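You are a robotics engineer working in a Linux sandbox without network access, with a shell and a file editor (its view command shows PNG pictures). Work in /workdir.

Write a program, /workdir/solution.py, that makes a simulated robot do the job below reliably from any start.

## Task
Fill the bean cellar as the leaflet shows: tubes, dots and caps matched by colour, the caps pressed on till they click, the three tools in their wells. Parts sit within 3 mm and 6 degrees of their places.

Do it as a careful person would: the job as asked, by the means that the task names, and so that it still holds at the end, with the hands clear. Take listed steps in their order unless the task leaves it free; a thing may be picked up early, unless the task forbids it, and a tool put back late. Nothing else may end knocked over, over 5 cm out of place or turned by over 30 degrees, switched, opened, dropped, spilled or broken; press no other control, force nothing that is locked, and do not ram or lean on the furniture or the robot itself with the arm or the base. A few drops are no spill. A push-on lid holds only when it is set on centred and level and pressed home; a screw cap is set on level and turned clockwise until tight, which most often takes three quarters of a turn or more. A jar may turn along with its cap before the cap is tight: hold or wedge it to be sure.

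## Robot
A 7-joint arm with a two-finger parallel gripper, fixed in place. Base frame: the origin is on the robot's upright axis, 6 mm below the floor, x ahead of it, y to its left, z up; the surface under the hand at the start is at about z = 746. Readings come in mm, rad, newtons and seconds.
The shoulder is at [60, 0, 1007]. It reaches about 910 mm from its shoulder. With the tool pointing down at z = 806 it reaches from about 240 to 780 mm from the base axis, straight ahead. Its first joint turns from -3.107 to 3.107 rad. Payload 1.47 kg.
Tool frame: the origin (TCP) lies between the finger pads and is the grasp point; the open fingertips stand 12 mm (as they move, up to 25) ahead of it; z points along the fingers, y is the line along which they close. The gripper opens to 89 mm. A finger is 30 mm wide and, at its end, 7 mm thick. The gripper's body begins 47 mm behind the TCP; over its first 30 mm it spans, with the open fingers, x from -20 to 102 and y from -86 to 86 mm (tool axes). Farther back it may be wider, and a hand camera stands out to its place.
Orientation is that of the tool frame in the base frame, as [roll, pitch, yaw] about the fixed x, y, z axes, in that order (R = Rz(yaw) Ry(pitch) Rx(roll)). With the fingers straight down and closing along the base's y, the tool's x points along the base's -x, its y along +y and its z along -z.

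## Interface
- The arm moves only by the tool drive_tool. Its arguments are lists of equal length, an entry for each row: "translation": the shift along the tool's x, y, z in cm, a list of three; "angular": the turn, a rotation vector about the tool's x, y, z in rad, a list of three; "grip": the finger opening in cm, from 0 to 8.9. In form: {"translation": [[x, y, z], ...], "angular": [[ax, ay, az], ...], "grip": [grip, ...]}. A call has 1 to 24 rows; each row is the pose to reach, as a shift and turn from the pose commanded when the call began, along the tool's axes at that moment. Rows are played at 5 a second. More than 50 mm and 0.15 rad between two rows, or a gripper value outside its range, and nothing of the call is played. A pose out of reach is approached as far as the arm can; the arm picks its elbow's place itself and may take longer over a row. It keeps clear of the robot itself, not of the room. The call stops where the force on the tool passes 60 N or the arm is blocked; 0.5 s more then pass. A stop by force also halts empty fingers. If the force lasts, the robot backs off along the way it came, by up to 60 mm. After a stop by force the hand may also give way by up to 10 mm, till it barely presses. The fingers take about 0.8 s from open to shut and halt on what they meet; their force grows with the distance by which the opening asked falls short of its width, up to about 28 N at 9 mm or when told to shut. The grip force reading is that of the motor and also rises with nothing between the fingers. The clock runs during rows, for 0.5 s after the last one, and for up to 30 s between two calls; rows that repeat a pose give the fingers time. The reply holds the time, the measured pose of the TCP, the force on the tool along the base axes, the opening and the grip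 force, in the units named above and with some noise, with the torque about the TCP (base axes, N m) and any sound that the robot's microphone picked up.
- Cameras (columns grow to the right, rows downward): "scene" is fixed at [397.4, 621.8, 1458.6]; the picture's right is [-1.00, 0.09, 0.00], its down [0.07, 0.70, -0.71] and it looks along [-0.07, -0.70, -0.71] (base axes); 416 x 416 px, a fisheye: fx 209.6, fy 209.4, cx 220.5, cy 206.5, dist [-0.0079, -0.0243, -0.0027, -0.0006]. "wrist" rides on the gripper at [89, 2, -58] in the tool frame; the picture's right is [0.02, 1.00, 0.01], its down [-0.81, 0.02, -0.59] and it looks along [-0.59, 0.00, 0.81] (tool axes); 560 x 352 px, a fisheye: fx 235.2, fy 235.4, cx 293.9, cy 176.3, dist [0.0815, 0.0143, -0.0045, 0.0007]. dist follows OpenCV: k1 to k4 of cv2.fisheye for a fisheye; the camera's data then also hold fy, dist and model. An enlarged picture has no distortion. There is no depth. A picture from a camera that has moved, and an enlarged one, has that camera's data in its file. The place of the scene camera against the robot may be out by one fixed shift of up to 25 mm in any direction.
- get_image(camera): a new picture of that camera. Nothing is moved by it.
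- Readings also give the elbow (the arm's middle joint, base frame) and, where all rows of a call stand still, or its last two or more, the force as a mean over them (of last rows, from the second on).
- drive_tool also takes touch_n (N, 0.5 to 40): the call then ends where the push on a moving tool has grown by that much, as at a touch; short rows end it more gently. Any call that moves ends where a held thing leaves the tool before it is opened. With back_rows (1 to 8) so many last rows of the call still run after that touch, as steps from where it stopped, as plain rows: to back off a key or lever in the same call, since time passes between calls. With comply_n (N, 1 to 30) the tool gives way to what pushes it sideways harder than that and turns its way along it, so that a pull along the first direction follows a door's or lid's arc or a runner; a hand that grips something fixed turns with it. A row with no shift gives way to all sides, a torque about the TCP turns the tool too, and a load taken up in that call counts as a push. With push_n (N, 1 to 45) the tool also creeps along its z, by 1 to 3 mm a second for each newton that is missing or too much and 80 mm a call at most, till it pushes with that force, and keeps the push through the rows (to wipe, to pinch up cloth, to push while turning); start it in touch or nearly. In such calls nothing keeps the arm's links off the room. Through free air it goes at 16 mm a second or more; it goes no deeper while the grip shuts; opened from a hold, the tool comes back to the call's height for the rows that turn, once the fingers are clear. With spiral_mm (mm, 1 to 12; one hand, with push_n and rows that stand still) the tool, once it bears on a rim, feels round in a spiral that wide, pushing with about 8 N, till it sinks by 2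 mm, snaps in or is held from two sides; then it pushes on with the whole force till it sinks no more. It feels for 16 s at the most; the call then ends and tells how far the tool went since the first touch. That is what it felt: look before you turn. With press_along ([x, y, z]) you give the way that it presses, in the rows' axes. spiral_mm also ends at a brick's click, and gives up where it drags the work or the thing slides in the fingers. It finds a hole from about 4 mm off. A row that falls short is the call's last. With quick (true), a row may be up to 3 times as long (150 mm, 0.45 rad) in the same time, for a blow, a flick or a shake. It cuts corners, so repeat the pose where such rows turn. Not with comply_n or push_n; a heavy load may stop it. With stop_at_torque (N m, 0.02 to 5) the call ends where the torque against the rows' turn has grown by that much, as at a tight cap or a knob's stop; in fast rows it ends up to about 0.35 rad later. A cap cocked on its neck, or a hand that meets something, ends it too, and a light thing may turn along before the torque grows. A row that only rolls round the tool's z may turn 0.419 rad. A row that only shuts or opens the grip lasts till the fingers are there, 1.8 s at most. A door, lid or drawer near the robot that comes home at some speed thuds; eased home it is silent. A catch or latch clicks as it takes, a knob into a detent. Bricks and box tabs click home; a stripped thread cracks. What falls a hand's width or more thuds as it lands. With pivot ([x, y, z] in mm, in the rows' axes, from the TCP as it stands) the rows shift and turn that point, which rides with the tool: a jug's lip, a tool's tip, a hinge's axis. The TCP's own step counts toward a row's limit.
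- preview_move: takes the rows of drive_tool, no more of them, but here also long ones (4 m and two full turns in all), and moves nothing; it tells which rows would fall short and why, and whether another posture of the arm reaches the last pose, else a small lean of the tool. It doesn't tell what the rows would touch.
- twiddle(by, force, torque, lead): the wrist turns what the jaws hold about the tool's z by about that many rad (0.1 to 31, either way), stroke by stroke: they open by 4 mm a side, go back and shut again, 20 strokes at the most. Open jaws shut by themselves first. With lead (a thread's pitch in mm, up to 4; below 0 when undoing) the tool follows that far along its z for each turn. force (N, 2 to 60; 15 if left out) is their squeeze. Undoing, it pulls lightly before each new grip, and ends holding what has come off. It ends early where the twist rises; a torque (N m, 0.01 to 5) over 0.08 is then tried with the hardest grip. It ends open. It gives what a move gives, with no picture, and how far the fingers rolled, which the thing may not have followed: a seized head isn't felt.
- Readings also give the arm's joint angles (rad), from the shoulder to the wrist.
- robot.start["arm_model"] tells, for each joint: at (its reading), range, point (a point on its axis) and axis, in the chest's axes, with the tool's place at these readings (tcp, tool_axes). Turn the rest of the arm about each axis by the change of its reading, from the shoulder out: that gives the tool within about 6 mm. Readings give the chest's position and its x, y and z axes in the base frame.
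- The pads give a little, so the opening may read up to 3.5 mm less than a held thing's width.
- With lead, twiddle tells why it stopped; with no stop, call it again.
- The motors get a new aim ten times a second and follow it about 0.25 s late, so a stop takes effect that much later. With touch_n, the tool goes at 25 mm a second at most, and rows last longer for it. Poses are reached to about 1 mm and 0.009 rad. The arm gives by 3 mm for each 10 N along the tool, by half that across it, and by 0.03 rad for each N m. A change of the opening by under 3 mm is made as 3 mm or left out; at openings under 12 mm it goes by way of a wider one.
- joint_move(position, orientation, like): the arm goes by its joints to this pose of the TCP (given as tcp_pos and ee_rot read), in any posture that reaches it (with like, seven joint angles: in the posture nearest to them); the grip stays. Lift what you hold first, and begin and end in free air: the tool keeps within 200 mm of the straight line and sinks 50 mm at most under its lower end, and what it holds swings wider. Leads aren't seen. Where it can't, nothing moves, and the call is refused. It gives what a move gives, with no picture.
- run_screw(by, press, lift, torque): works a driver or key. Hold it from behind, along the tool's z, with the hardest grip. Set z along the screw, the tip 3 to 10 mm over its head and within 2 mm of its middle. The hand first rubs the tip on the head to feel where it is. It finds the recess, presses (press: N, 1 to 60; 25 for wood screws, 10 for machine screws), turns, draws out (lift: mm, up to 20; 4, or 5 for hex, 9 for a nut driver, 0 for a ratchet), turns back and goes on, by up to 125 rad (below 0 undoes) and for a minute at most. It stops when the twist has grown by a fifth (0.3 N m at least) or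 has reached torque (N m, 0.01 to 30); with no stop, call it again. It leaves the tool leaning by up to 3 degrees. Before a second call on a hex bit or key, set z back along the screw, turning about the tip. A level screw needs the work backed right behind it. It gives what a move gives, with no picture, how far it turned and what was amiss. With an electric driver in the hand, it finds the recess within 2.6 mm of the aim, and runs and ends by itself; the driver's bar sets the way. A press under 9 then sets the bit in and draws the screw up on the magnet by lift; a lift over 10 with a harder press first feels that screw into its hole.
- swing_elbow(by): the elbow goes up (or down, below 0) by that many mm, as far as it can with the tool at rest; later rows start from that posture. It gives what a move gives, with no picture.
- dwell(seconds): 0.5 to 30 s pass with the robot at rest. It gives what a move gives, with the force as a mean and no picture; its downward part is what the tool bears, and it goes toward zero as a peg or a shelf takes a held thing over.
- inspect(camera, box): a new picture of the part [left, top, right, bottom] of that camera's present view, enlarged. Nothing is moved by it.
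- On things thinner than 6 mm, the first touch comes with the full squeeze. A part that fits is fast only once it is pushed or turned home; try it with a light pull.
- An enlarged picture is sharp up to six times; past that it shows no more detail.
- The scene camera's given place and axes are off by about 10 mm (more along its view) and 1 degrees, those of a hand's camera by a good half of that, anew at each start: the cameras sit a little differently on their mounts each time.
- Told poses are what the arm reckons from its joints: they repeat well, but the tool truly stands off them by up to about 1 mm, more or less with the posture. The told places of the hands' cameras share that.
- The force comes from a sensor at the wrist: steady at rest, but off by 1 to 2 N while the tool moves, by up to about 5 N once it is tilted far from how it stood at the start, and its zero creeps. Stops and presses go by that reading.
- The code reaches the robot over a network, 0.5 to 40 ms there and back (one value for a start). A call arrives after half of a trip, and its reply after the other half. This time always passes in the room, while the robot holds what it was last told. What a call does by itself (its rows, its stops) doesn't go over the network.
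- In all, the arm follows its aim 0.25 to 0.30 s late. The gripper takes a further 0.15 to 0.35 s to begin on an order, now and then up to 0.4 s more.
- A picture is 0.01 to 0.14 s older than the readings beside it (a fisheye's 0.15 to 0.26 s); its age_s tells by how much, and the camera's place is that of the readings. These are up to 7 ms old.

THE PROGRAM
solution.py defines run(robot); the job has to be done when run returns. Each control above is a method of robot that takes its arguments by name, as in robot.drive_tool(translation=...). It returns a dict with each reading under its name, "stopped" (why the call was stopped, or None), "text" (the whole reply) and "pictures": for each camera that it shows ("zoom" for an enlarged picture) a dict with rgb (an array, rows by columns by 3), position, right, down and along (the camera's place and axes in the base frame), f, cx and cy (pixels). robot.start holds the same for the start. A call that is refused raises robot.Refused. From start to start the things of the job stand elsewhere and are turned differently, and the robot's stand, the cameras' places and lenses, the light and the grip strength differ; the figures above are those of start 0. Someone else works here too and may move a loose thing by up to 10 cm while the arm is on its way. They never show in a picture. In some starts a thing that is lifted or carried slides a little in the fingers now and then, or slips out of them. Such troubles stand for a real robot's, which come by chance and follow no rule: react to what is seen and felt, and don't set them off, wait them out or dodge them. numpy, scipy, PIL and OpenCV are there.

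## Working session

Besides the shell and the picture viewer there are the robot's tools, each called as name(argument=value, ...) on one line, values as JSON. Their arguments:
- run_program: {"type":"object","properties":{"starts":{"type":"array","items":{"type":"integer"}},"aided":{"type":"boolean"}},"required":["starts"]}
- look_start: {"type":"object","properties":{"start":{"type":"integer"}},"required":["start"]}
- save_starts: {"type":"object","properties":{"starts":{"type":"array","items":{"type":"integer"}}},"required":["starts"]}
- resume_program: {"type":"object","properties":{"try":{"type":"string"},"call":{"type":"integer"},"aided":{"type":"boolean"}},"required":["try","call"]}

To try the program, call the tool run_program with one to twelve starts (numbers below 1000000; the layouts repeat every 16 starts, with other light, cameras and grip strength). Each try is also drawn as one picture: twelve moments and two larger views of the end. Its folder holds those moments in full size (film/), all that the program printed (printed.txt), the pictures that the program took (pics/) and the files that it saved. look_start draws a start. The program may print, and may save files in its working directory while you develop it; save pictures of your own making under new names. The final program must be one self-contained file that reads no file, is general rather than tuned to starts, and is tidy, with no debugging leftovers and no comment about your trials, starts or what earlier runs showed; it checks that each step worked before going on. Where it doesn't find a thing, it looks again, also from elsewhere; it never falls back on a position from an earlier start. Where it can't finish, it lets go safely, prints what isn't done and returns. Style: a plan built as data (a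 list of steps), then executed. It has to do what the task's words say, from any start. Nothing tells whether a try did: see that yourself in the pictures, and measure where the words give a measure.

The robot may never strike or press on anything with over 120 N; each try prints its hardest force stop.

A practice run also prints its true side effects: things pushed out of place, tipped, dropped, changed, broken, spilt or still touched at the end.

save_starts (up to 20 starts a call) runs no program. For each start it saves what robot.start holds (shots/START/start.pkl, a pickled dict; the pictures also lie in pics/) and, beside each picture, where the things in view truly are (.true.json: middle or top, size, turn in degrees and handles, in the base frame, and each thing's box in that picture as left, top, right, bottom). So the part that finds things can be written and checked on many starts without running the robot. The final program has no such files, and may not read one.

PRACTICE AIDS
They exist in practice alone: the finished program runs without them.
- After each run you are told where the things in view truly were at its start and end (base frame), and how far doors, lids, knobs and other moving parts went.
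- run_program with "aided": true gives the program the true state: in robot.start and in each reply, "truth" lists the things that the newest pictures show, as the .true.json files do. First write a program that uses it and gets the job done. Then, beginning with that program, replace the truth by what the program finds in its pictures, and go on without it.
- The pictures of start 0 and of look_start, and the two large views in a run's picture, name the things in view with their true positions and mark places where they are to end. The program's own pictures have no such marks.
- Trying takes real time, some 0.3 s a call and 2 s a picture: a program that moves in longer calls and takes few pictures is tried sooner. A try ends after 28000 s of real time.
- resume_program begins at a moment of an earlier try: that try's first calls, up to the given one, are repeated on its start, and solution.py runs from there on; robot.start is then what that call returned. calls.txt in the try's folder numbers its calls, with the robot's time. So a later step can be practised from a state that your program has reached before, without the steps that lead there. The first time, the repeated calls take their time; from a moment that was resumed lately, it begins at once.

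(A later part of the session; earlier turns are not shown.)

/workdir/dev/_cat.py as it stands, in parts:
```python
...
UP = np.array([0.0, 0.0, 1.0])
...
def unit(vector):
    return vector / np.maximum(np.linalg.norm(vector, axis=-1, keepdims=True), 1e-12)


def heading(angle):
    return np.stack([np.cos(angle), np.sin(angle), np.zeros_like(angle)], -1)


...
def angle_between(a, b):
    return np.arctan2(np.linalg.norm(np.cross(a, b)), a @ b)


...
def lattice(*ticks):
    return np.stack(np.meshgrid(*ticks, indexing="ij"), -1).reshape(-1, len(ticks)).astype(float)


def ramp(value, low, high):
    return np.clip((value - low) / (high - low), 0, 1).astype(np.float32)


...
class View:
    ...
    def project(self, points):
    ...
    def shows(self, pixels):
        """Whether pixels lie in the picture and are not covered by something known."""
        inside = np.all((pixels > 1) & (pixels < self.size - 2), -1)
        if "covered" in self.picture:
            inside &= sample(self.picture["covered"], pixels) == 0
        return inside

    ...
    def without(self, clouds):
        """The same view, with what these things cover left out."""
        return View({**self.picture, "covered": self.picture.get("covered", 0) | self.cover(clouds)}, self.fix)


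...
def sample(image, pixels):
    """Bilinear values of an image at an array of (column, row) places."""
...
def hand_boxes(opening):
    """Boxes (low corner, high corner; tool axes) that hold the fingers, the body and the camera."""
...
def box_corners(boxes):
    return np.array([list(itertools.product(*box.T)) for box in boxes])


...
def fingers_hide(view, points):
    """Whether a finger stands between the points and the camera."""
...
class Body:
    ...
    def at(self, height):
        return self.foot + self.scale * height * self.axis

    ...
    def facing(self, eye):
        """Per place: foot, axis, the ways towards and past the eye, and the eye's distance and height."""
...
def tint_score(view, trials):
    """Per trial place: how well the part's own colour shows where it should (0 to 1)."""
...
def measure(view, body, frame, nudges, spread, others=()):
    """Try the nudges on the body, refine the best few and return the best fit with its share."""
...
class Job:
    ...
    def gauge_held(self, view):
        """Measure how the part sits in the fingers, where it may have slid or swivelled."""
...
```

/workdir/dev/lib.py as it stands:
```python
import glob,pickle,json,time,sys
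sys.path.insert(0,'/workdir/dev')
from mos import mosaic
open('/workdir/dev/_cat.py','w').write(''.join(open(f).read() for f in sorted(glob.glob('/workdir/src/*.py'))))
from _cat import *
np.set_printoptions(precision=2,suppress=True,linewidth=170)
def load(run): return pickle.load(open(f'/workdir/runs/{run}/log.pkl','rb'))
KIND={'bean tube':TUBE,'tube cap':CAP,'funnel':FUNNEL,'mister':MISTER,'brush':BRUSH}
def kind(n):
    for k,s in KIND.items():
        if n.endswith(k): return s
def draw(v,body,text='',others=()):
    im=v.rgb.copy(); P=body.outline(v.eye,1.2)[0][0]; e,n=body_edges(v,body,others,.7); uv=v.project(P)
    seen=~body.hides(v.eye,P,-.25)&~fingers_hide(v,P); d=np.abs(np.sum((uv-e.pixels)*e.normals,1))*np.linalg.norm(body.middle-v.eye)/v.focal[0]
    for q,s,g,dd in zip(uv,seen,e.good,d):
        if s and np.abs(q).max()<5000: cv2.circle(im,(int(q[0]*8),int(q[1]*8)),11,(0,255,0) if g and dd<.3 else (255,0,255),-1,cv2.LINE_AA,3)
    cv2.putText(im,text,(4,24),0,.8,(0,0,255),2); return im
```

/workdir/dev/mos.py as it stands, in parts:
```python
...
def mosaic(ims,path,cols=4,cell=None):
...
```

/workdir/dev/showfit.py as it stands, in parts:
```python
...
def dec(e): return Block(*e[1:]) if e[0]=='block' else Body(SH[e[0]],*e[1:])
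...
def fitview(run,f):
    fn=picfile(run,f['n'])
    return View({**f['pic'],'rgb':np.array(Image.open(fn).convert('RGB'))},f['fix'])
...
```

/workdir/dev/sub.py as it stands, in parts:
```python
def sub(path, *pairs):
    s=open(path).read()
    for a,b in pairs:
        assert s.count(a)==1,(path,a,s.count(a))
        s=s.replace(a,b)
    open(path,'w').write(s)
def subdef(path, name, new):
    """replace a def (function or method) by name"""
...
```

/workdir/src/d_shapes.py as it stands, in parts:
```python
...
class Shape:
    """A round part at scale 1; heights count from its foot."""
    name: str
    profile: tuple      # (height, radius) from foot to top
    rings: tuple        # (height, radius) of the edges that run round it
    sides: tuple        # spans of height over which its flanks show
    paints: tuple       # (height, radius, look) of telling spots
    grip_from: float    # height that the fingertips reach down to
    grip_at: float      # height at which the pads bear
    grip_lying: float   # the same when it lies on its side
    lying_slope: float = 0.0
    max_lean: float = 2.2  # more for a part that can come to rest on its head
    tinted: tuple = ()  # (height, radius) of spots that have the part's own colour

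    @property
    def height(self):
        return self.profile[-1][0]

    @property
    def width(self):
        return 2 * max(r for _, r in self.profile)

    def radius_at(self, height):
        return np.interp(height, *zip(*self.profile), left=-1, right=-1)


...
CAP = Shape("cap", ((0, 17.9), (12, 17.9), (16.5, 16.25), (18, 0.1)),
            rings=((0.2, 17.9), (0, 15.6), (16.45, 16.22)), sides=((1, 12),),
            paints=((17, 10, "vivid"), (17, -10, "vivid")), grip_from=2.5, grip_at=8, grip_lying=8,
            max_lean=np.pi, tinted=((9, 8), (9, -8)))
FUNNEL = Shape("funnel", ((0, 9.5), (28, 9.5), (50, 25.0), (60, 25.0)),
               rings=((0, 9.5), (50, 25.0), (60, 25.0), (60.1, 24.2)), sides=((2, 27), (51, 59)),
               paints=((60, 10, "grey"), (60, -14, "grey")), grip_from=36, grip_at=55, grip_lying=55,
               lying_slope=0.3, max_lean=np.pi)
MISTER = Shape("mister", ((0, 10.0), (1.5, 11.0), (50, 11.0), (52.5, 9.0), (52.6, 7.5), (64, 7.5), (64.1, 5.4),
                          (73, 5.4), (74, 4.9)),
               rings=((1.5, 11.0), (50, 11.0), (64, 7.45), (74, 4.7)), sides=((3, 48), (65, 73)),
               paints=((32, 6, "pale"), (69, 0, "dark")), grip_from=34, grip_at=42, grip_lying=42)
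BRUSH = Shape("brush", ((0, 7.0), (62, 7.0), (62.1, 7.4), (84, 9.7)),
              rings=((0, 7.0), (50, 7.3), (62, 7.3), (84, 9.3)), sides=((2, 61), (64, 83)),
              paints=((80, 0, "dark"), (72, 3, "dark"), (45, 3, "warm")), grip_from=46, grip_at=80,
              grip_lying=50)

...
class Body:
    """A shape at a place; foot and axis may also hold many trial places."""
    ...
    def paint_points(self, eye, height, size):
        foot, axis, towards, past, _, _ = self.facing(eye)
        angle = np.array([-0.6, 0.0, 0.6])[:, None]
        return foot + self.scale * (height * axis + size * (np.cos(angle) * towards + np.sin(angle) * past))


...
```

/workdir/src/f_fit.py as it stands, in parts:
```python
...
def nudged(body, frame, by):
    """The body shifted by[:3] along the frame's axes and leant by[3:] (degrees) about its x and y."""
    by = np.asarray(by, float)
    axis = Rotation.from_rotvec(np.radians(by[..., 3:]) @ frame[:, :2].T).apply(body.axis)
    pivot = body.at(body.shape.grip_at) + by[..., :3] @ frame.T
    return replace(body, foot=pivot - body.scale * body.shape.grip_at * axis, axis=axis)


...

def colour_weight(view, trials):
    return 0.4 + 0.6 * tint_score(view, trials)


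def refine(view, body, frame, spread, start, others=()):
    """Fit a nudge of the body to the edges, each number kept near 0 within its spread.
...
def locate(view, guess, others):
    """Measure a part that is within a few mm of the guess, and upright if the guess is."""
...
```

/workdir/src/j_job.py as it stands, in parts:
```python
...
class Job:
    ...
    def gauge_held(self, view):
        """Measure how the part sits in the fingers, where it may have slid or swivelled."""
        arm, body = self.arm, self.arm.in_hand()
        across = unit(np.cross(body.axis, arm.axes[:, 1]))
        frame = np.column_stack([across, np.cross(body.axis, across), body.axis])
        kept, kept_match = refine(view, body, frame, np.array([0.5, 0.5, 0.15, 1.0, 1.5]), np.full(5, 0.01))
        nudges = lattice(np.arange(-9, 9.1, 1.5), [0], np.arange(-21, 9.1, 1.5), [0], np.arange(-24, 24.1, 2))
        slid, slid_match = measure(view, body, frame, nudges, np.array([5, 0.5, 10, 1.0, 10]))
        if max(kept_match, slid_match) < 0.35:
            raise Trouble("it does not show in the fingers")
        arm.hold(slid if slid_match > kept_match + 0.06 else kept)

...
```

```bash
cd /workdir && cat > dev/t10.py <<'E'
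import sys; sys.path.insert(0,'/workdir/dev')
from showfit import *
import os
NM={'funnel':'bean funnel','mister':'bean mister','brush':'grinder brush'}
def tname(step):
    w=step.split(); return NM.get(step) or (w[0]+' bean tube' if w[1]=='tube' else w[0]+' tube cap')
if __name__=='__main__':
  for run in sorted(os.listdir('/workdir/runs')):
    if run<'011' or not os.path.exists(f'/workdir/runs/{run}/fits.pkl'): continue
    for f in pickle.load(open(f'/workdir/runs/{run}/fits.pkl','rb')):
        if f['where']!='gauge_held': continue
        g,b=dec(f['guess']),dec(f['fit']); t=f['truth'].get(tname(f['step']))
        if not t: continue
        eg=np.linalg.norm(g.middle-t['centre']); eb=np.linalg.norm(b.middle-t['centre'])
        if eg>2.6 or eb>2.6: print(run,f['n'],f['step'],'guess err %.1f fit err %.1f match %.2f'%(eg,eb,f['share']),t['tilt'])
E
python3 dev/t10.py
```

```text
011_start0 88 yellow tube guess err 1.7 fit err 10.0 match 0.65 0
011_start0 110 green tube guess err 2.1 fit err 9.2 match 0.67 0
011_start0 114 green tube guess err 1.5 fit err 8.7 match 0.65 0
011_start0 132 blue tube guess err 2.0 fit err 11.4 match 0.65 0
011_start0 213 orange cap guess err 2.7 fit err 2.2 match 0.95 0
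011_start0 217 orange cap guess err 2.5 fit err 6.0 match 0.72 1
011_start0 263 yellow cap guess err 4.2 fit err 2.4 match 0.98 0
011_start0 267 yellow cap guess err 1.9 fit err 7.2 match 0.80 0
011_start0 362 blue cap guess err 2.4 fit err 4.0 match 0.78 0
011_start0 366 blue cap guess err 2.4 fit err 6.2 match 0.72 0
011_start0 410 purple cap guess err 2.2 fit err 8.4 match 0.68 0
011_start0 414 purple cap guess err 2.4 fit err 8.7 match 0.77 1
011_start0 475 mister guess err 1.3 fit err 2.6 match 0.88 0
011_start0 497 brush guess err 1.8 fit err 5.1 match 0.72 1
011_start6 46 red tube guess err 1.3 fit err 14.0 match 0.72 2
011_start6 50 red tube guess err 1.0 fit err 14.3 match 0.66 0
011_start6 68 orange tube guess err 1.0 fit err 10.0 match 0.65 0
011_start6 90 yellow tube guess err 0.7 fit err 12.9 match 0.67 0
011_start6 113 green tube guess err 0.8 fit err 20.0 match 0.63 0
011_start6 117 green tube guess err 0.4 fit err 19.4 match 0.66 0
011_start6 136 blue tube guess err 1.0 fit err 2.9 match 0.73 0
011_start6 140 blue tube guess err 0.7 fit err 12.9 match 0.69 0
011_start6 159 purple tube guess err 0.8 fit err 20.7 match 0.60 0
011_start6 163 purple tube guess err 1.0 fit err 2.7 match 0.59 0
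012_start35 45 red tube guess err 0.8 fit err 14.3 match 0.58 0
012_start35 70 orange tube guess err 0.4 fit err 10.5 match 0.67 0
012_start36 44 red tube guess err 0.9 fit err 13.2 match 0.67 0
012_start36 62 orange tube guess err 0.5 fit err 11.5 match 0.65 0
012_start36 66 orange tube guess err 1.0 fit err 21.1 match 0.78 0
012_start36 85 yellow tube guess err 0.2 fit err 12.5 match 0.75 0
012_start36 108 green tube guess err 0.5 fit err 17.7 match 0.71 1
012_start36 112 green tube guess err 0.9 fit err 18.7 match 0.74 0
012_start36 130 blue tube guess err 0.6 fit err 13.7 match 0.64 0
012_start36 134 blue tube guess err 0.4 fit err 14.0 match 0.60 0
012_start37 65 orange tube guess err 1.6 fit err 12.4 match 0.72 0
012_start37 92 yellow tube guess err 1.2 fit err 8.6 match 0.68 0
012_start37 114 green tube guess err 1.2 fit err 12.2 match 0.59 0
012_start40 45 red tube guess err 1.1 fit err 13.7 match 0.69 0
012_start40 67 orange tube guess err 0.3 fit err 12.0 match 0.62 0
012_start40 92 yellow tube guess err 0.6 fit err 3.6 match 0.79 0
012_start41 41 red tube guess err 0.8 fit err 2.8 match 0.66 0
012_start41 66 orange tube guess err 0.9 fit err 10.4 match 0.65 0
012_start41 89 yellow tube guess err 0.5 fit err 14.2 match 0.74 0
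012_start41 93 yellow tube guess err 0.4 fit err 9.4 match 0.65 0
012_start41 112 green tube guess err 0.2 fit err 10.0 match 0.63 0
012_start41 401 orange tube guess err 20.1 fit err 39.7 match 0.52 1
012_start41 405 orange tube guess err 20.0 fit err 40.2 match 0.51 2
013_start26 71 orange tube guess err 1.7 fit err 12.9 match 0.69 0
013_start26 95 yellow tube guess err 1.2 fit err 5.3 match 0.69 0
013_start26 414 purple cap guess err 1.4 fit err 10.7 match 0.75 0
013_start29 192 red cap guess err 1.7 fit err 3.2 match 0.71 1
013_start29 199 red cap guess err 0.7 fit err 3.9 match 0.81 0
013_start29 485 brush guess err 1.3 fit err 11.5 match 0.76 0
013_start29 490 brush guess err 11.5 fit err 1.6 match 0.70 7
013_start39 124 green tube guess err 0.7 fit err 6.2 match 0.72 0
013_start39 148 blue tube guess err 0.4 fit err 6.4 match 0.65 0
013_start39 488 brush guess err 1.0 fit err 10.9 match 0.81 1
013_start39 493 brush guess err 11.0 fit err 3.1 match 0.75 8
013_start39 550 brush guess err 2.8 fit err 9.2 match 0.76 1
013_start39 555 brush guess err 2.5 fit err 10.2 match 0.72 1
013_start40 73 orange tube guess err 0.8 fit err 12.0 match 0.70 0
013_start52 53 red tube guess err 0.8 fit err 3.0 match 0.60 0
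013_start52 77 orange tube guess err 0.6 fit err 12.1 match 0.70 0
013_start52 195 red cap guess err 0.8 fit err 19.3 match 0.79 0
```

```bash
cd /workdir && cat > dev/geo4.py <<'E'
import sys; sys.path.insert(0,'/workdir/dev')
from t10 import *
S=[]
for run in sorted(os.listdir('/workdir/runs')):
    if run<'012' or not os.path.exists(f'/workdir/runs/{run}/fits.pkl'): continue
    for f in pickle.load(open(f'/workdir/runs/{run}/fits.pkl','rb')):
        if f['fit'][0]!='brush': continue
        b=dec(f['fit']); t=f['truth'].get('grinder brush')
        if t and np.linalg.norm(b.middle-t['centre'])<2 and b.lean<.03: S.append((run,f,fitview(run,f),b))
print(len(S))
# silhouette radius per height
for h in (5,20,35,47,53,59,64,67,70,73,76,79,82):
    rs=np.arange(6,11.01,.1); acc=0;n=0
    for run,f,v,b in S:
        foot,axis,tw,past,dist,eh=[np.squeeze(x) for x in b.facing(v.eye)]
        for side in (-1,1):
            g=np.arccos(b.scale*8/dist); P=b.at(h)+b.scale*rs[:,None]*(np.cos(g)*tw+side*np.sin(g)*past)
            if fingers_hide(v,P).any(): continue
            c=np.sqrt(sample(v.rgb.astype(np.float32),v.project(P))); e=np.linalg.norm(np.gradient(c,axis=0),axis=1); acc=acc+e/e.sum(); n+=1
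    print(h,n,'%.1f'%rs[acc.argmax()],'%.2f'%(acc.max()/n))
ims=[draw(v,b,'%.2f'%f['share'],[dec(o) for o in f['others']]) for run,f,v,b in S[::len(S)//12][:12]]
mosaic(ims,'/tmp/m.png',6,320)
E
python3 dev/geo4.py
```

```text
36
5 72 7.1 0.06
20 72 6.9 0.10
35 64 6.9 0.15
47 53 7.1 0.13
53 53 7.4 0.18
59 53 7.4 0.10
64 53 7.4 0.15
67 53 8.0 0.14
70 53 8.6 0.13
73 53 9.2 0.12
76 53 9.7 0.12
79 53 10.0 0.14
82 53 9.9 0.14
```

View /tmp/m.png

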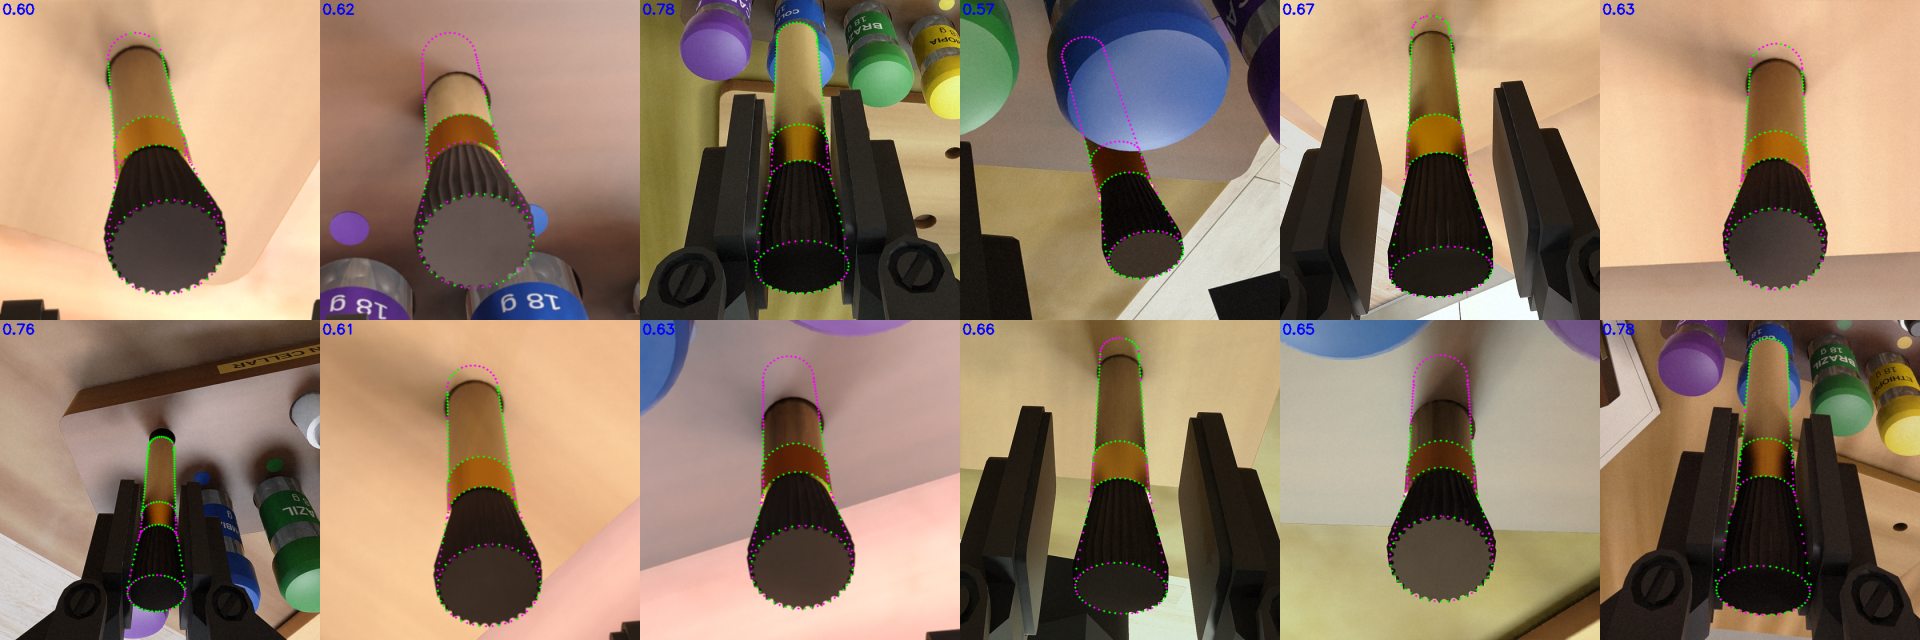

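```bash
cd /workdir && python3 - <<'E'
import sys; sys.path.insert(0,'dev')
from sub import *
sub('src/d_shapes.py',
('''BRUSH = Shape("brush", ((0, 7.0), (62, 7.0), (62.1, 7.4), (84, 9.7)),
              rings=((0, 7.0), (50, 7.3), (62, 7.3), (84, 9.3)), sides=((2, 61), (64, 83)),
              paints=((80, 0, "dark"), (72, 3, "dark"), (45, 3, "warm")), grip_from=46, grip_at=80,
              grip_lying=50)''',
'''BRUSH = Shape("brush", ((0, 7.0), (50, 7.0), (50.1, 7.4), (62, 7.4), (62.1, 7.05), (77, 10.0), (84, 9.9)),
              rings=((0, 7.0), (50, 7.4), (62, 7.3), (84, 9.6)), sides=((2, 49), (51, 61), (64, 76), (78, 83)),
              paints=((80, 0, "dark"), (72, 3, "dark"), (45, 3, "warm")), grip_from=46, grip_at=80,
              grip_lying=50, shaded=((44, 7.0), (68, 8.2)))'''),
('''grip_from=34, grip_at=42, grip_lying=42)''','''grip_from=34, grip_at=42, grip_lying=42,
               shaded=((42, 11.0), (69, 5.4)))'''),
('''    tinted: tuple = ()  # (height, radius) of spots that have the part's own colour
''','''    tinted: tuple = ()  # (height, radius) of spots that have the part's own colour
    shaded: tuple = ()  # (height, radius) of a light spot and of a black one
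'''))
sub('src/f_fit.py',
('''def colour_weight(view, trials):
    return 0.4 + 0.6 * tint_score(view, trials)
''','''def shade_score(view, trials):
    """Per trial place: how much darker the part's black spot is than its light one (0 to 1)."""
    values = []
    for spot, usual in zip(trials.shape.shaded, (120, 30)):
        pixels = view.project(trials.paint_points(view.eye, *spot))
        values.append(np.where(view.shows(pixels), sample(view.rgb, pixels).max(2), usual).mean(1) + 3)
    return ramp(values[0] / values[1], 1.2, 2.0)


def colour_weight(view, trials):
    return 0.4 + 0.6 * (shade_score if trials.shape.shaded else tint_score)(view, trials)
'''))
E
cat > dev/t11.py <<'E'
# in-hand gauge with simulated slides
import sys; sys.path.insert(0,'/workdir/dev')
from t10 import *
from multiprocessing import Pool
cv2.setNumThreads(1)
class A:
    def __init__(s,v,b): s.position,s.axes,s.width=v.picture['hand']; s.b=b
    def in_hand(s): return s.b
    def hold(s,b): s.b=b
def gauge(v,b):
    j=Job.__new__(Job); j.arm=A(v,b)
    try: j.gauge_held(v)
    except Trouble: return None
    return j.arm.b
def one(a):
    run,f=a; v=fitview(run,f); g=dec(f['guess']); p,ax,w=v.picture['hand']
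    v=v.without(box_corners(hand_boxes(w)[[0,1,2,4,5,6]])@ax.T+p)
    ac=unit(np.cross(g.axis,ax[:,1])); fr=np.column_stack([ac,np.cross(g.axis,ac),g.axis])
    t,m=refine(v,g,fr,np.array([.5,.5,.15,1,1.5]),np.full(5,.01))
    rng=np.random.default_rng(f['n']); out=[]; t0=time.process_time()
    L=4 if g.shape is CAP else 12
    for sl in (np.zeros(5),np.array([0,0,rng.uniform(2,L),0,0]),np.array([rng.normal(0,1),0,rng.uniform(0,L),0,rng.uniform(-12,12)])):
        r=gauge(v,nudged(g,fr,sl)); out.append((99,99,99) if r is None else (np.linalg.norm((r.foot-t.foot)[:2]),abs((r.foot-t.foot)[2]),np.degrees(angle_between(r.axis,t.axis))))
    return run,f['n'],g.shape.name,m,np.array(out),time.process_time()-t0
if __name__=='__main__':
    S=[]
    for run in sorted(os.listdir('/workdir/runs')):
        if run<'012' or not os.path.exists(f'/workdir/runs/{run}/fits.pkl'): continue
        for f in pickle.load(open(f'/workdir/runs/{run}/fits.pkl','rb')):
            t=f['where']=='gauge_held' and f['truth'].get(tname(f['step']))
            if t and np.linalg.norm(dec(f['guess']).middle-t['centre'])<3: S.append((run,f))
    by=collections.defaultdict(list)
    for s in S: by[s[1]['fit'][0]].append(s)
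    S=[s for k,l in by.items() if k in (sys.argv[1:] or by) for s in l[::max(1,len(l)//20)]]
    R=Pool(2).map(one,S)
    for k in by:
        r=[x for x in R if x[2]==k]
        if not r: continue
        E=np.array([x[4] for x in r]); bad=(E[...,0]>1.5)|(E[...,1]>2.5)|(E[...,2]>2.5)
        print(k,len(r),'kept match',np.percentile([x[3] for x in r],[0,50]),'bad',bad.sum(0),'median xy',np.median(E[...,0],0),'cpu %.1f'%(np.mean([x[5] for x in r])/3))
        for x,b in zip(r,bad):
            if b.any(): print('   ',x[0],x[1],'%.2f'%x[3],[(i,x[4][i].round(1).tolist()) for i in range(3) if b[i]])
E
export OMP_NUM_THREADS=1 OPENBLAS_NUM_THREADS=1; time python3 dev/t11.py
```

```text
tube 22 kept match [0.66 0.82] bad [0 1 1] median xy [0.   0.04 0.04] cpu 0.6
    013_start39 124 0.66 [(1, [0.7, 5.4, 4.2])]
    013_start41 77 0.80 [(2, [0.3, 2.9, 2.3])]
cap 24 kept match [0.82 0.96] bad [0 1 1] median xy [0.   0.25 0.23] cpu 0.4
    013_start26 261 0.98 [(1, [1.3, 2.5, 1.5])]
    013_start29 274 0.99 [(2, [1.8, 2.0, 6.9])]
funnel 18 kept match [0.76 0.85] bad [0 0 0] median xy [0.   0.07 0.07] cpu 0.5
mister 19 kept match [0.75 0.86] bad [0 1 0] median xy [0.   0.1  0.09] cpu 0.4
    013_start27 415 0.86 [(1, [4.6, 3.3, 7.1])]
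brush 18 kept match [0.27 0.81] bad [4 6 4] median xy [0.   0.43 0.3 ] cpu 0.4
    012_start35 436 0.81 [(1, [4.4, 0.1, 4.2])]
    013_start26 499 0.79 [(0, [5.4, 1.3, 7.2]), (1, [5.5, 1.3, 7.3]), (2, [5.5, 1.3, 7.2])]
    013_start27 441 0.78 [(0, [4.9, 0.8, 5.6])]
    013_start39 550 0.27 [(0, [11.3, 1.8, 9.2]), (1, [8.5, 6.4, 4.0]), (2, [14.6, 0.2, 11.2])]
    013_start39 555 0.28 [(0, [9.1, 7.2, 3.9]), (1, [9.8, 6.8, 4.7]), (2, [9.7, 6.9, 4.6])]
    013_start40 470 0.81 [(1, [4.9, 0.8, 6.2])]
    013_start41 510 0.73 [(2, [1.8, 2.7, 2.1])]
    013_start53 498 0.83 [(1, [3.6, 0.3, 3.9])]
real	1m12.315s
user	2m17.149s
sys	0m5.162s
```

```bash
cd /workdir && cat > dev/t12.py <<'E'
from t11 import *
ims=[]
for run,n in (('013_start26',499),('013_start27',441),('013_start39',550),('013_start39',555)):
    f=[f for f in pickle.load(open(f'/workdir/runs/{run}/fits.pkl','rb')) if f['n']==n and f['where']=='gauge_held'][0]
    v=fitview(run,f); g=dec(f['guess']); p,ax,w=v.picture['hand']
    v=v.without(box_corners(hand_boxes(w)[[0,1,2,4,5,6]])@ax.T+p)
    ac=unit(np.cross(g.axis,ax[:,1])); fr=np.column_stack([ac,np.cross(g.axis,ac),g.axis])
    t,m=refine(v,g,fr,np.array([.5,.5,.15,1,1.5]),np.full(5,.01))
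    nudges = lattice(np.arange(-9, 9.1, 1.5), [0], np.arange(-21, 9.1, 1.5), [0], np.arange(-24, 24.1, 2))
    s,sm=measure(v,g,fr,nudges,np.array([5,.5,10,1,10]))
    ims+=[draw(v,t,'%.2f'%m),draw(v,s,'%.2f'%sm)]
    print(run,n,t.middle,s.middle,f['truth']['grinder brush']['centre'])
mosaic(ims,'/tmp/m.png',4,480)
E
cd dev; python3 t12.py; cd ..; awk -F'[][ ]' '{ if ($2>=533 && $2<=562) print }' runs/013_start39/trace.txt | cut -c1-170
```

```text
013_start26 499 [547.9  254.71 819.59] [548.03 254.45 818.  ] [548.0, 256.0, 820.0]
013_start27 441 [412.44 228.38 828.24] [412.9  228.08 827.22] [413.0, 229.0, 828.0]
013_start39 550 [497.07 240.03 964.42] [493.83 236.28 962.12] [496.0, 241.0, 962.0]
013_start39 555 [497.84 239.4  827.34] [502.07 244.07 820.05] [497.0, 240.0, 825.0]
[533 852s] measure reach_for brush 0.83 d [ 0.8 -0.9  0.8] ax [-0.1  1.4] mid [414.  248.6 747.7] /86 T[413 249 750]/88
[534 854s]    d 9 t5 [418.3 234.5 770.9] F [-1  1  1] w 27.6 stopped in row 9: TOUCH T[413 249 750]/88
[534 854s] TROUBLE reach_for something was in the way
[534 854s] PERFORM brush
[534 854s] grasp [180.  23. -74.] az 40 open 27 room 5.8
[535 856s]    d 7 [418.4 234.5 971.6] F [0 1 0] w 27.6 T[413 249 750]/88
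[536 857s]    d 1 [418.4 234.4 971.6] F [0 2 0] w 27.6 T[413 249 750]/88
[537 863s]    d 24 [416.  241.1 972. ] F [0 0 0] w 27.6 T[413 249 750]/88
[538 865s]    d 7 [415.8 242.  971.2] F [0 1 0] w 27.6 T[413 249 750]/88
[539 866s]    d 5 [415.8 242.7 892. ] F [0 1 0] w 27.6 T[413 249 750]/88
[540 866s] measure reach_for brush 0.81 d [-1.9  2.5  0.6] ax [ 0.  -0.6] mid [413.1 248.  751.1] /87 T[413 249 750]/88
[541 871s]    d 20 t5 [415.  242.2 804.6] F [0 1 0] w 27.6 T[413 249 750]/88
[542 871s] measure reach_for brush 0.77 d [ 0.3 -0.3  1.4] ax [ 0.1 -0.5] mid [413.6 246.8 751.1] /87 T[413 249 750]/88
[543 874s]    d 9 t5 [415.7 240.7 773.2] F [0 1 0] w 27.6 T[413 249 750]/88
[544 874s] measure reach_for brush 0.78 d [ 0.1 -0.8  0.5] ax [ 0.1 -0.5] mid [413.7 246.3 750.6] /88 T[413 249 750]/88
[545 876s]    d 2 [415.7 240.7 773.4] F [0 1 0] w 14.1 T[413 249 750]/88
[546 877s]    d 3 [415.6 240.3 793.5] F [0 1 0] w 14.1 T[413 248 770]/88
[547 879s]    d 6 [415.6 240.3 972.1] F [0 1 0] w 14.1 T[413 248 948]/88
[548 884s]    d 24 [481.8 223.6 971.3] F [0 2 1] w 14.1 T[496 241 962]/1
[549 885s]    d 2 [481.8 223.7 971.3] F [0 2 1] w 14.1 T[496 241 962]/1
[550 885s] measure gauge_held brush 0.76 d [ -5.8   0.1 -11.6] ax [-5.7  0.2] mid [495.7 238.6 953.1] /6 T[496 241 962]/1
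[550 885s] held [-32.7  -0.   40.2] 64.6 mid [497.  240.  964.4] T[496 241 962]/1
[551 885s] block True [479.  323.1 779.8] -58.01
[552 887s]    d 6 [482.5 223.2 971. ] F [0 2 1] w 14.1 T[497 240 962]/1
[553 888s]    d 2 [482.5 223.  918.4] F [0 2 1] w 14.1 T[497 240 909]/1
[554 893s]    d 19 t5 [482.3 223.1 834.3] F [0 2 1] w 14.1 T[497 240 825]/1
[554 893s] ENTER brush
[555 893s] measure gauge_held brush 0.72 d [ -4.7   0.2 -12.6] ax [-5.3  0.5] mid [496.6 238.3 814.9] /5 T[497 240 825]/1
[555 893s] held [-32.7   0.2  40.4] 64.6 mid [497.8 239.4 827.3] T[497 240 825]/1
[555 893s] block True [479.5 323.5 779.8] -58.01
[556 894s]    d 1 [483.2 223.7 829. ] F [0 2 1] w 14.1 T[498 241 820]/1
[557 895s]    d 9 t2.5 [483.  223.5 827.8] F [0 1 1] w 14.1 stopped in row 4: TOUCH T[498 241 818]/1
[557 895s] depth -1.15 off [0.1 0.3]
[558 896s]    d 3 [482.3 224.5 830.8] F [0 2 1] w 14.1 T[497 241 822]/1
[559 897s]    d 1 [481.5 223.5 828.7] F [1 2 1] w 14.1 T[496 241 820]/1
[560 900s]    d 9 t2.5 [481.7 223.2 822.2] F [1 2 1] w 14.1 T[496 240 813]/1
[560 900s] depth 4.43 off [-0.4 -0.4]
[561 903s]    d 19 t4 [481.8 223.4 804.7] F [1 1 1] w 14.1 stopped in row 15: TOUCH T[497 240 795]/1
[562 905s]    d 2 [481.7 223.4 804.7] F [0 2 1] w 23.6 T[496 240 793]/0
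```

View /tmp/m.png

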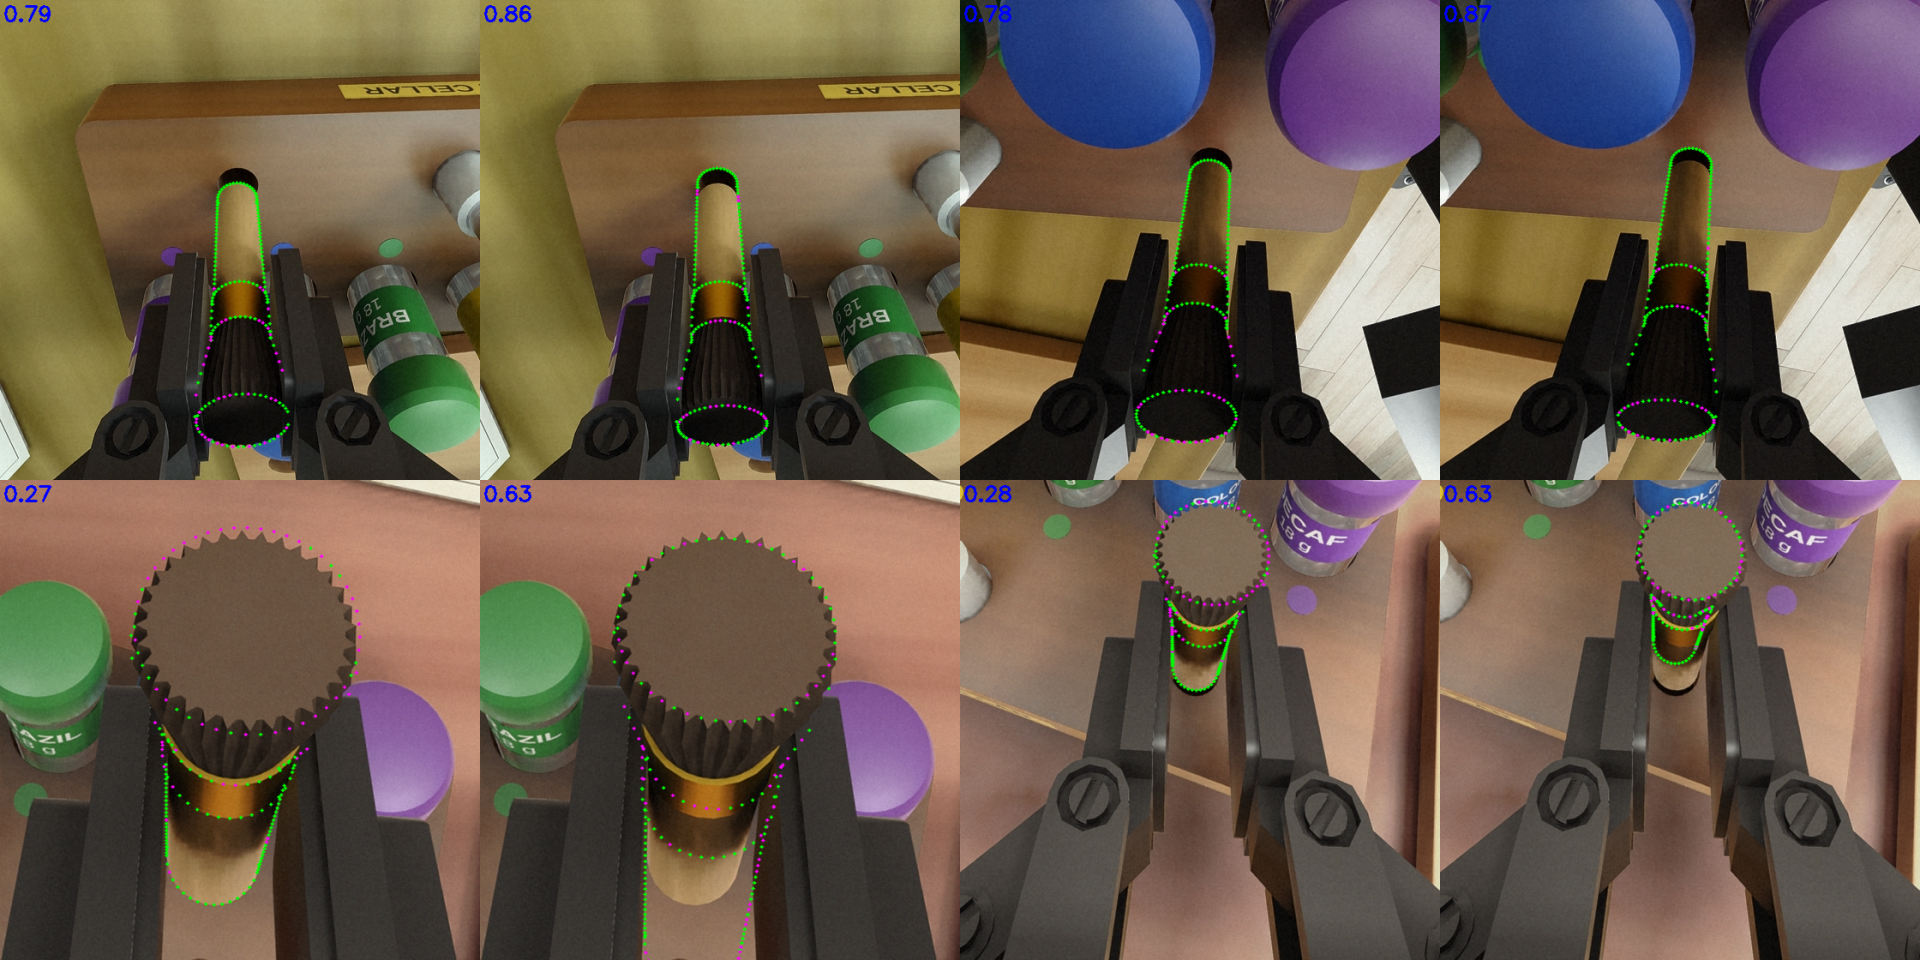

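```bash
cd /workdir && python3 - <<'E'
import sys; sys.path.insert(0,'dev')
from sub import *
sub('src/d_shapes.py',('shaded=((44, 7.0), (68, 8.2))','shaded=(20, 34, 44, 68)'),('''grip_lying=42,
               shaded=((42, 11.0), (69, 5.4)))''','''grip_lying=42,
               shaded=(20, 42, 58, 69))'''),
("# (height, radius) of a light spot and of a black one","# heights of some light spots and, last, of a black one"))
subdef('src/f_fit.py','shade_score','''
def shade_score(view, trials):
    """Per trial place: how much darker the part's black spot is than its lightest one (0 to 1)."""
    values = []
    for height in trials.shape.shaded:
        pixels = view.project(trials.paint_points(view.eye, height, trials.shape.radius_at(height)))
        values.append(sample(view.rgb, pixels).max(2).mean(1) + 3)
    return ramp(np.max(values, 0) / values[-1], 1.2, 2.0)
''')
sub('src/j_job.py',('kept_match + 0.06','kept_match + 0.12'))
E
cat > dev/t13.py <<'E'
# true and false match rates of locate
from t11 import *
def one(a):
    run,f=a; v=fitview(run,f); g=dec(f['guess']); p,ax,w=v.picture['hand']
    v=v.without(box_corners(hand_boxes(w)[[0,1,2,4,5,6]])@ax.T+p); O=[dec(o) for o in f['others']]
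    t=f['truth'].get({'brush':'grinder brush','mister':'bean mister','funnel':'bean funnel'}.get(g.shape.name,''))
    if g.shape in (BRUSH,MISTER,FUNNEL):
        b,m=locate(v,g,O); ok=bool(t) and np.linalg.norm(b.middle-t['centre'])<4 and abs(np.degrees(b.lean)-t['tilt'])<15
        return [(g.shape.name,'true' if ok else 'wrong',m,run,f['n'],f['where'])]
    out=[]; rng=np.random.default_rng(f['n'])
    for s in (BRUSH,MISTER,FUNNEL):
        for axis,k in ((UP,'absent up'),(heading(rng.uniform(0,6.28)),'absent lying')):
            q=Body(s,g.scale,g.middle+rng.normal(0,8,3)-axis*s.height/2,axis); out.append((s.name,k,locate(v,q,O)[1],run,f['n'],f['where']))
    return out
if __name__=='__main__':
    S=[];N=[]
    for run in sorted(os.listdir('/workdir/runs')):
        if run<'012' or not os.path.exists(f'/workdir/runs/{run}/fits.pkl'): continue
        for f in pickle.load(open(f'/workdir/runs/{run}/fits.pkl','rb')):
            if f['where']!='gauge_held': (S if f['fit'][0] in ('brush','mister','funnel') else N).append((run,f))
    R=sum(Pool(2).map(one,S+N[::len(N)//50]),[])
    for k in sorted({r[:2] for r in R}):
        r=sorted([x for x in R if x[:2]==k],key=lambda x:x[2]); print(k,len(r),np.percentile([x[2] for x in r],[0,10,50,90,100]))
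        if k[1]=='true': print('    low',[(x[3][4:],x[4],x[5][:5],'%.2f'%x[2]) for x in r[:3]])
        if k[1]=='wrong': print('    high',[(x[3][4:],x[4],x[5][:5],'%.2f'%x[2]) for x in r[-12:] if x[2]>.45])
E
export OMP_NUM_THREADS=1 OPENBLAS_NUM_THREADS=1; cd dev; python3 t11.py; time python3 t13.py
```

```text
tube 22 kept match [0.66 0.82] bad [0 1 1] median xy [0.   0.04 0.04] cpu 0.5
    013_start39 124 0.66 [(1, [0.7, 5.4, 4.2])]
    013_start41 77 0.80 [(2, [0.3, 2.9, 2.3])]
cap 24 kept match [0.82 0.96] bad [0 1 1] median xy [0.   0.3  0.23] cpu 0.4
    013_start26 261 0.98 [(1, [1.3, 2.5, 1.5])]
    013_start29 274 0.99 [(2, [1.8, 2.0, 6.9])]
funnel 18 kept match [0.76 0.85] bad [0 0 0] median xy [0.   0.07 0.07] cpu 0.5
mister 19 kept match [0.75 0.86] bad [0 1 1] median xy [0.   0.1  0.09] cpu 0.4
    013_start26 470 0.83 [(2, [2.1, 2.4, 4.9])]
    013_start27 415 0.86 [(1, [4.6, 3.3, 7.1])]
brush 18 kept match [0.28 0.81] bad [2 7 6] median xy [0.   0.46 0.33] cpu 0.4
    012_start35 436 0.81 [(1, [4.4, 0.1, 4.2])]
    013_start26 499 0.79 [(1, [5.5, 1.3, 7.3]), (2, [5.5, 1.3, 7.2])]
    013_start27 433 0.82 [(1, [3.6, 5.6, 2.1])]
    013_start39 550 0.39 [(0, [13.3, 0.7, 10.3]), (1, [0.9, 5.2, 0.2]), (2, [6.9, 12.0, 4.8])]
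    013_start39 555 0.28 [(0, [0.5, 5.4, 2.3]), (1, [0.5, 5.3, 2.2]), (2, [0.8, 4.8, 1.1])]
    013_start40 470 0.81 [(1, [1.3, 6.6, 0.8]), (2, [6.8, 2.6, 5.8])]
    013_start41 510 0.73 [(2, [1.8, 2.7, 2.1])]
    013_start53 492 0.82 [(2, [3.5, 6.8, 2.4])]
    013_start53 498 0.83 [(1, [3.6, 0.3, 3.9])]
('brush', 'absent lying') 52 [0.06 0.12 0.24 0.61 0.77]
('brush', 'absent up') 52 [0.11 0.16 0.31 0.56 0.65]
('brush', 'true') 44 [0.4  0.67 0.73 0.87 0.96]
    low [('start39', 523, 'confi', '0.40'), ('start39', 564, 'verif', '0.42'), ('start35', 424, 'reach', '0.66')]
('brush', 'wrong') 43 [0.   0.04 0.2  0.44 0.55]
    high [('start29', 573, 'confi', '0.46'), ('start29', 496, 'verif', '0.46'), ('start29', 629, 'confi', '0.48'), ('start39', 499, 'verif', '0.55')]
('funnel', 'absent lying') 52 [0.12 0.3  0.44 0.61 0.71]
('funnel', 'absent up') 52 [0.23 0.29 0.41 0.54 0.59]
('funnel', 'true') 40 [0.69 0.71 0.85 0.98 1.  ]
    low [('start52', 445, 'verif', '0.69'), ('start53', 433, 'reach', '0.69'), ('start40', 405, 'reach', '0.70')]
('funnel', 'wrong') 3 [0.55 0.57 0.65 0.72 0.74]
    high [('start52', 424, 'reach', '0.55'), ('start29', 421, 'reach', '0.65'), ('start29', 419, 'reach', '0.74')]
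('mister', 'absent lying') 52 [0.1  0.14 0.26 0.58 0.7 ]
('mister', 'absent up') 52 [0.09 0.17 0.34 0.64 0.73]
('mister', 'true') 40 [0.85 0.87 0.91 0.96 0.99]
    low [('start41', 477, 'reach', '0.85'), ('start29', 445, 'reach', '0.86'), ('start29', 464, 'verif', '0.86')]
real	1m29.228s
user	2m52.648s
sys	0m3.545s
```

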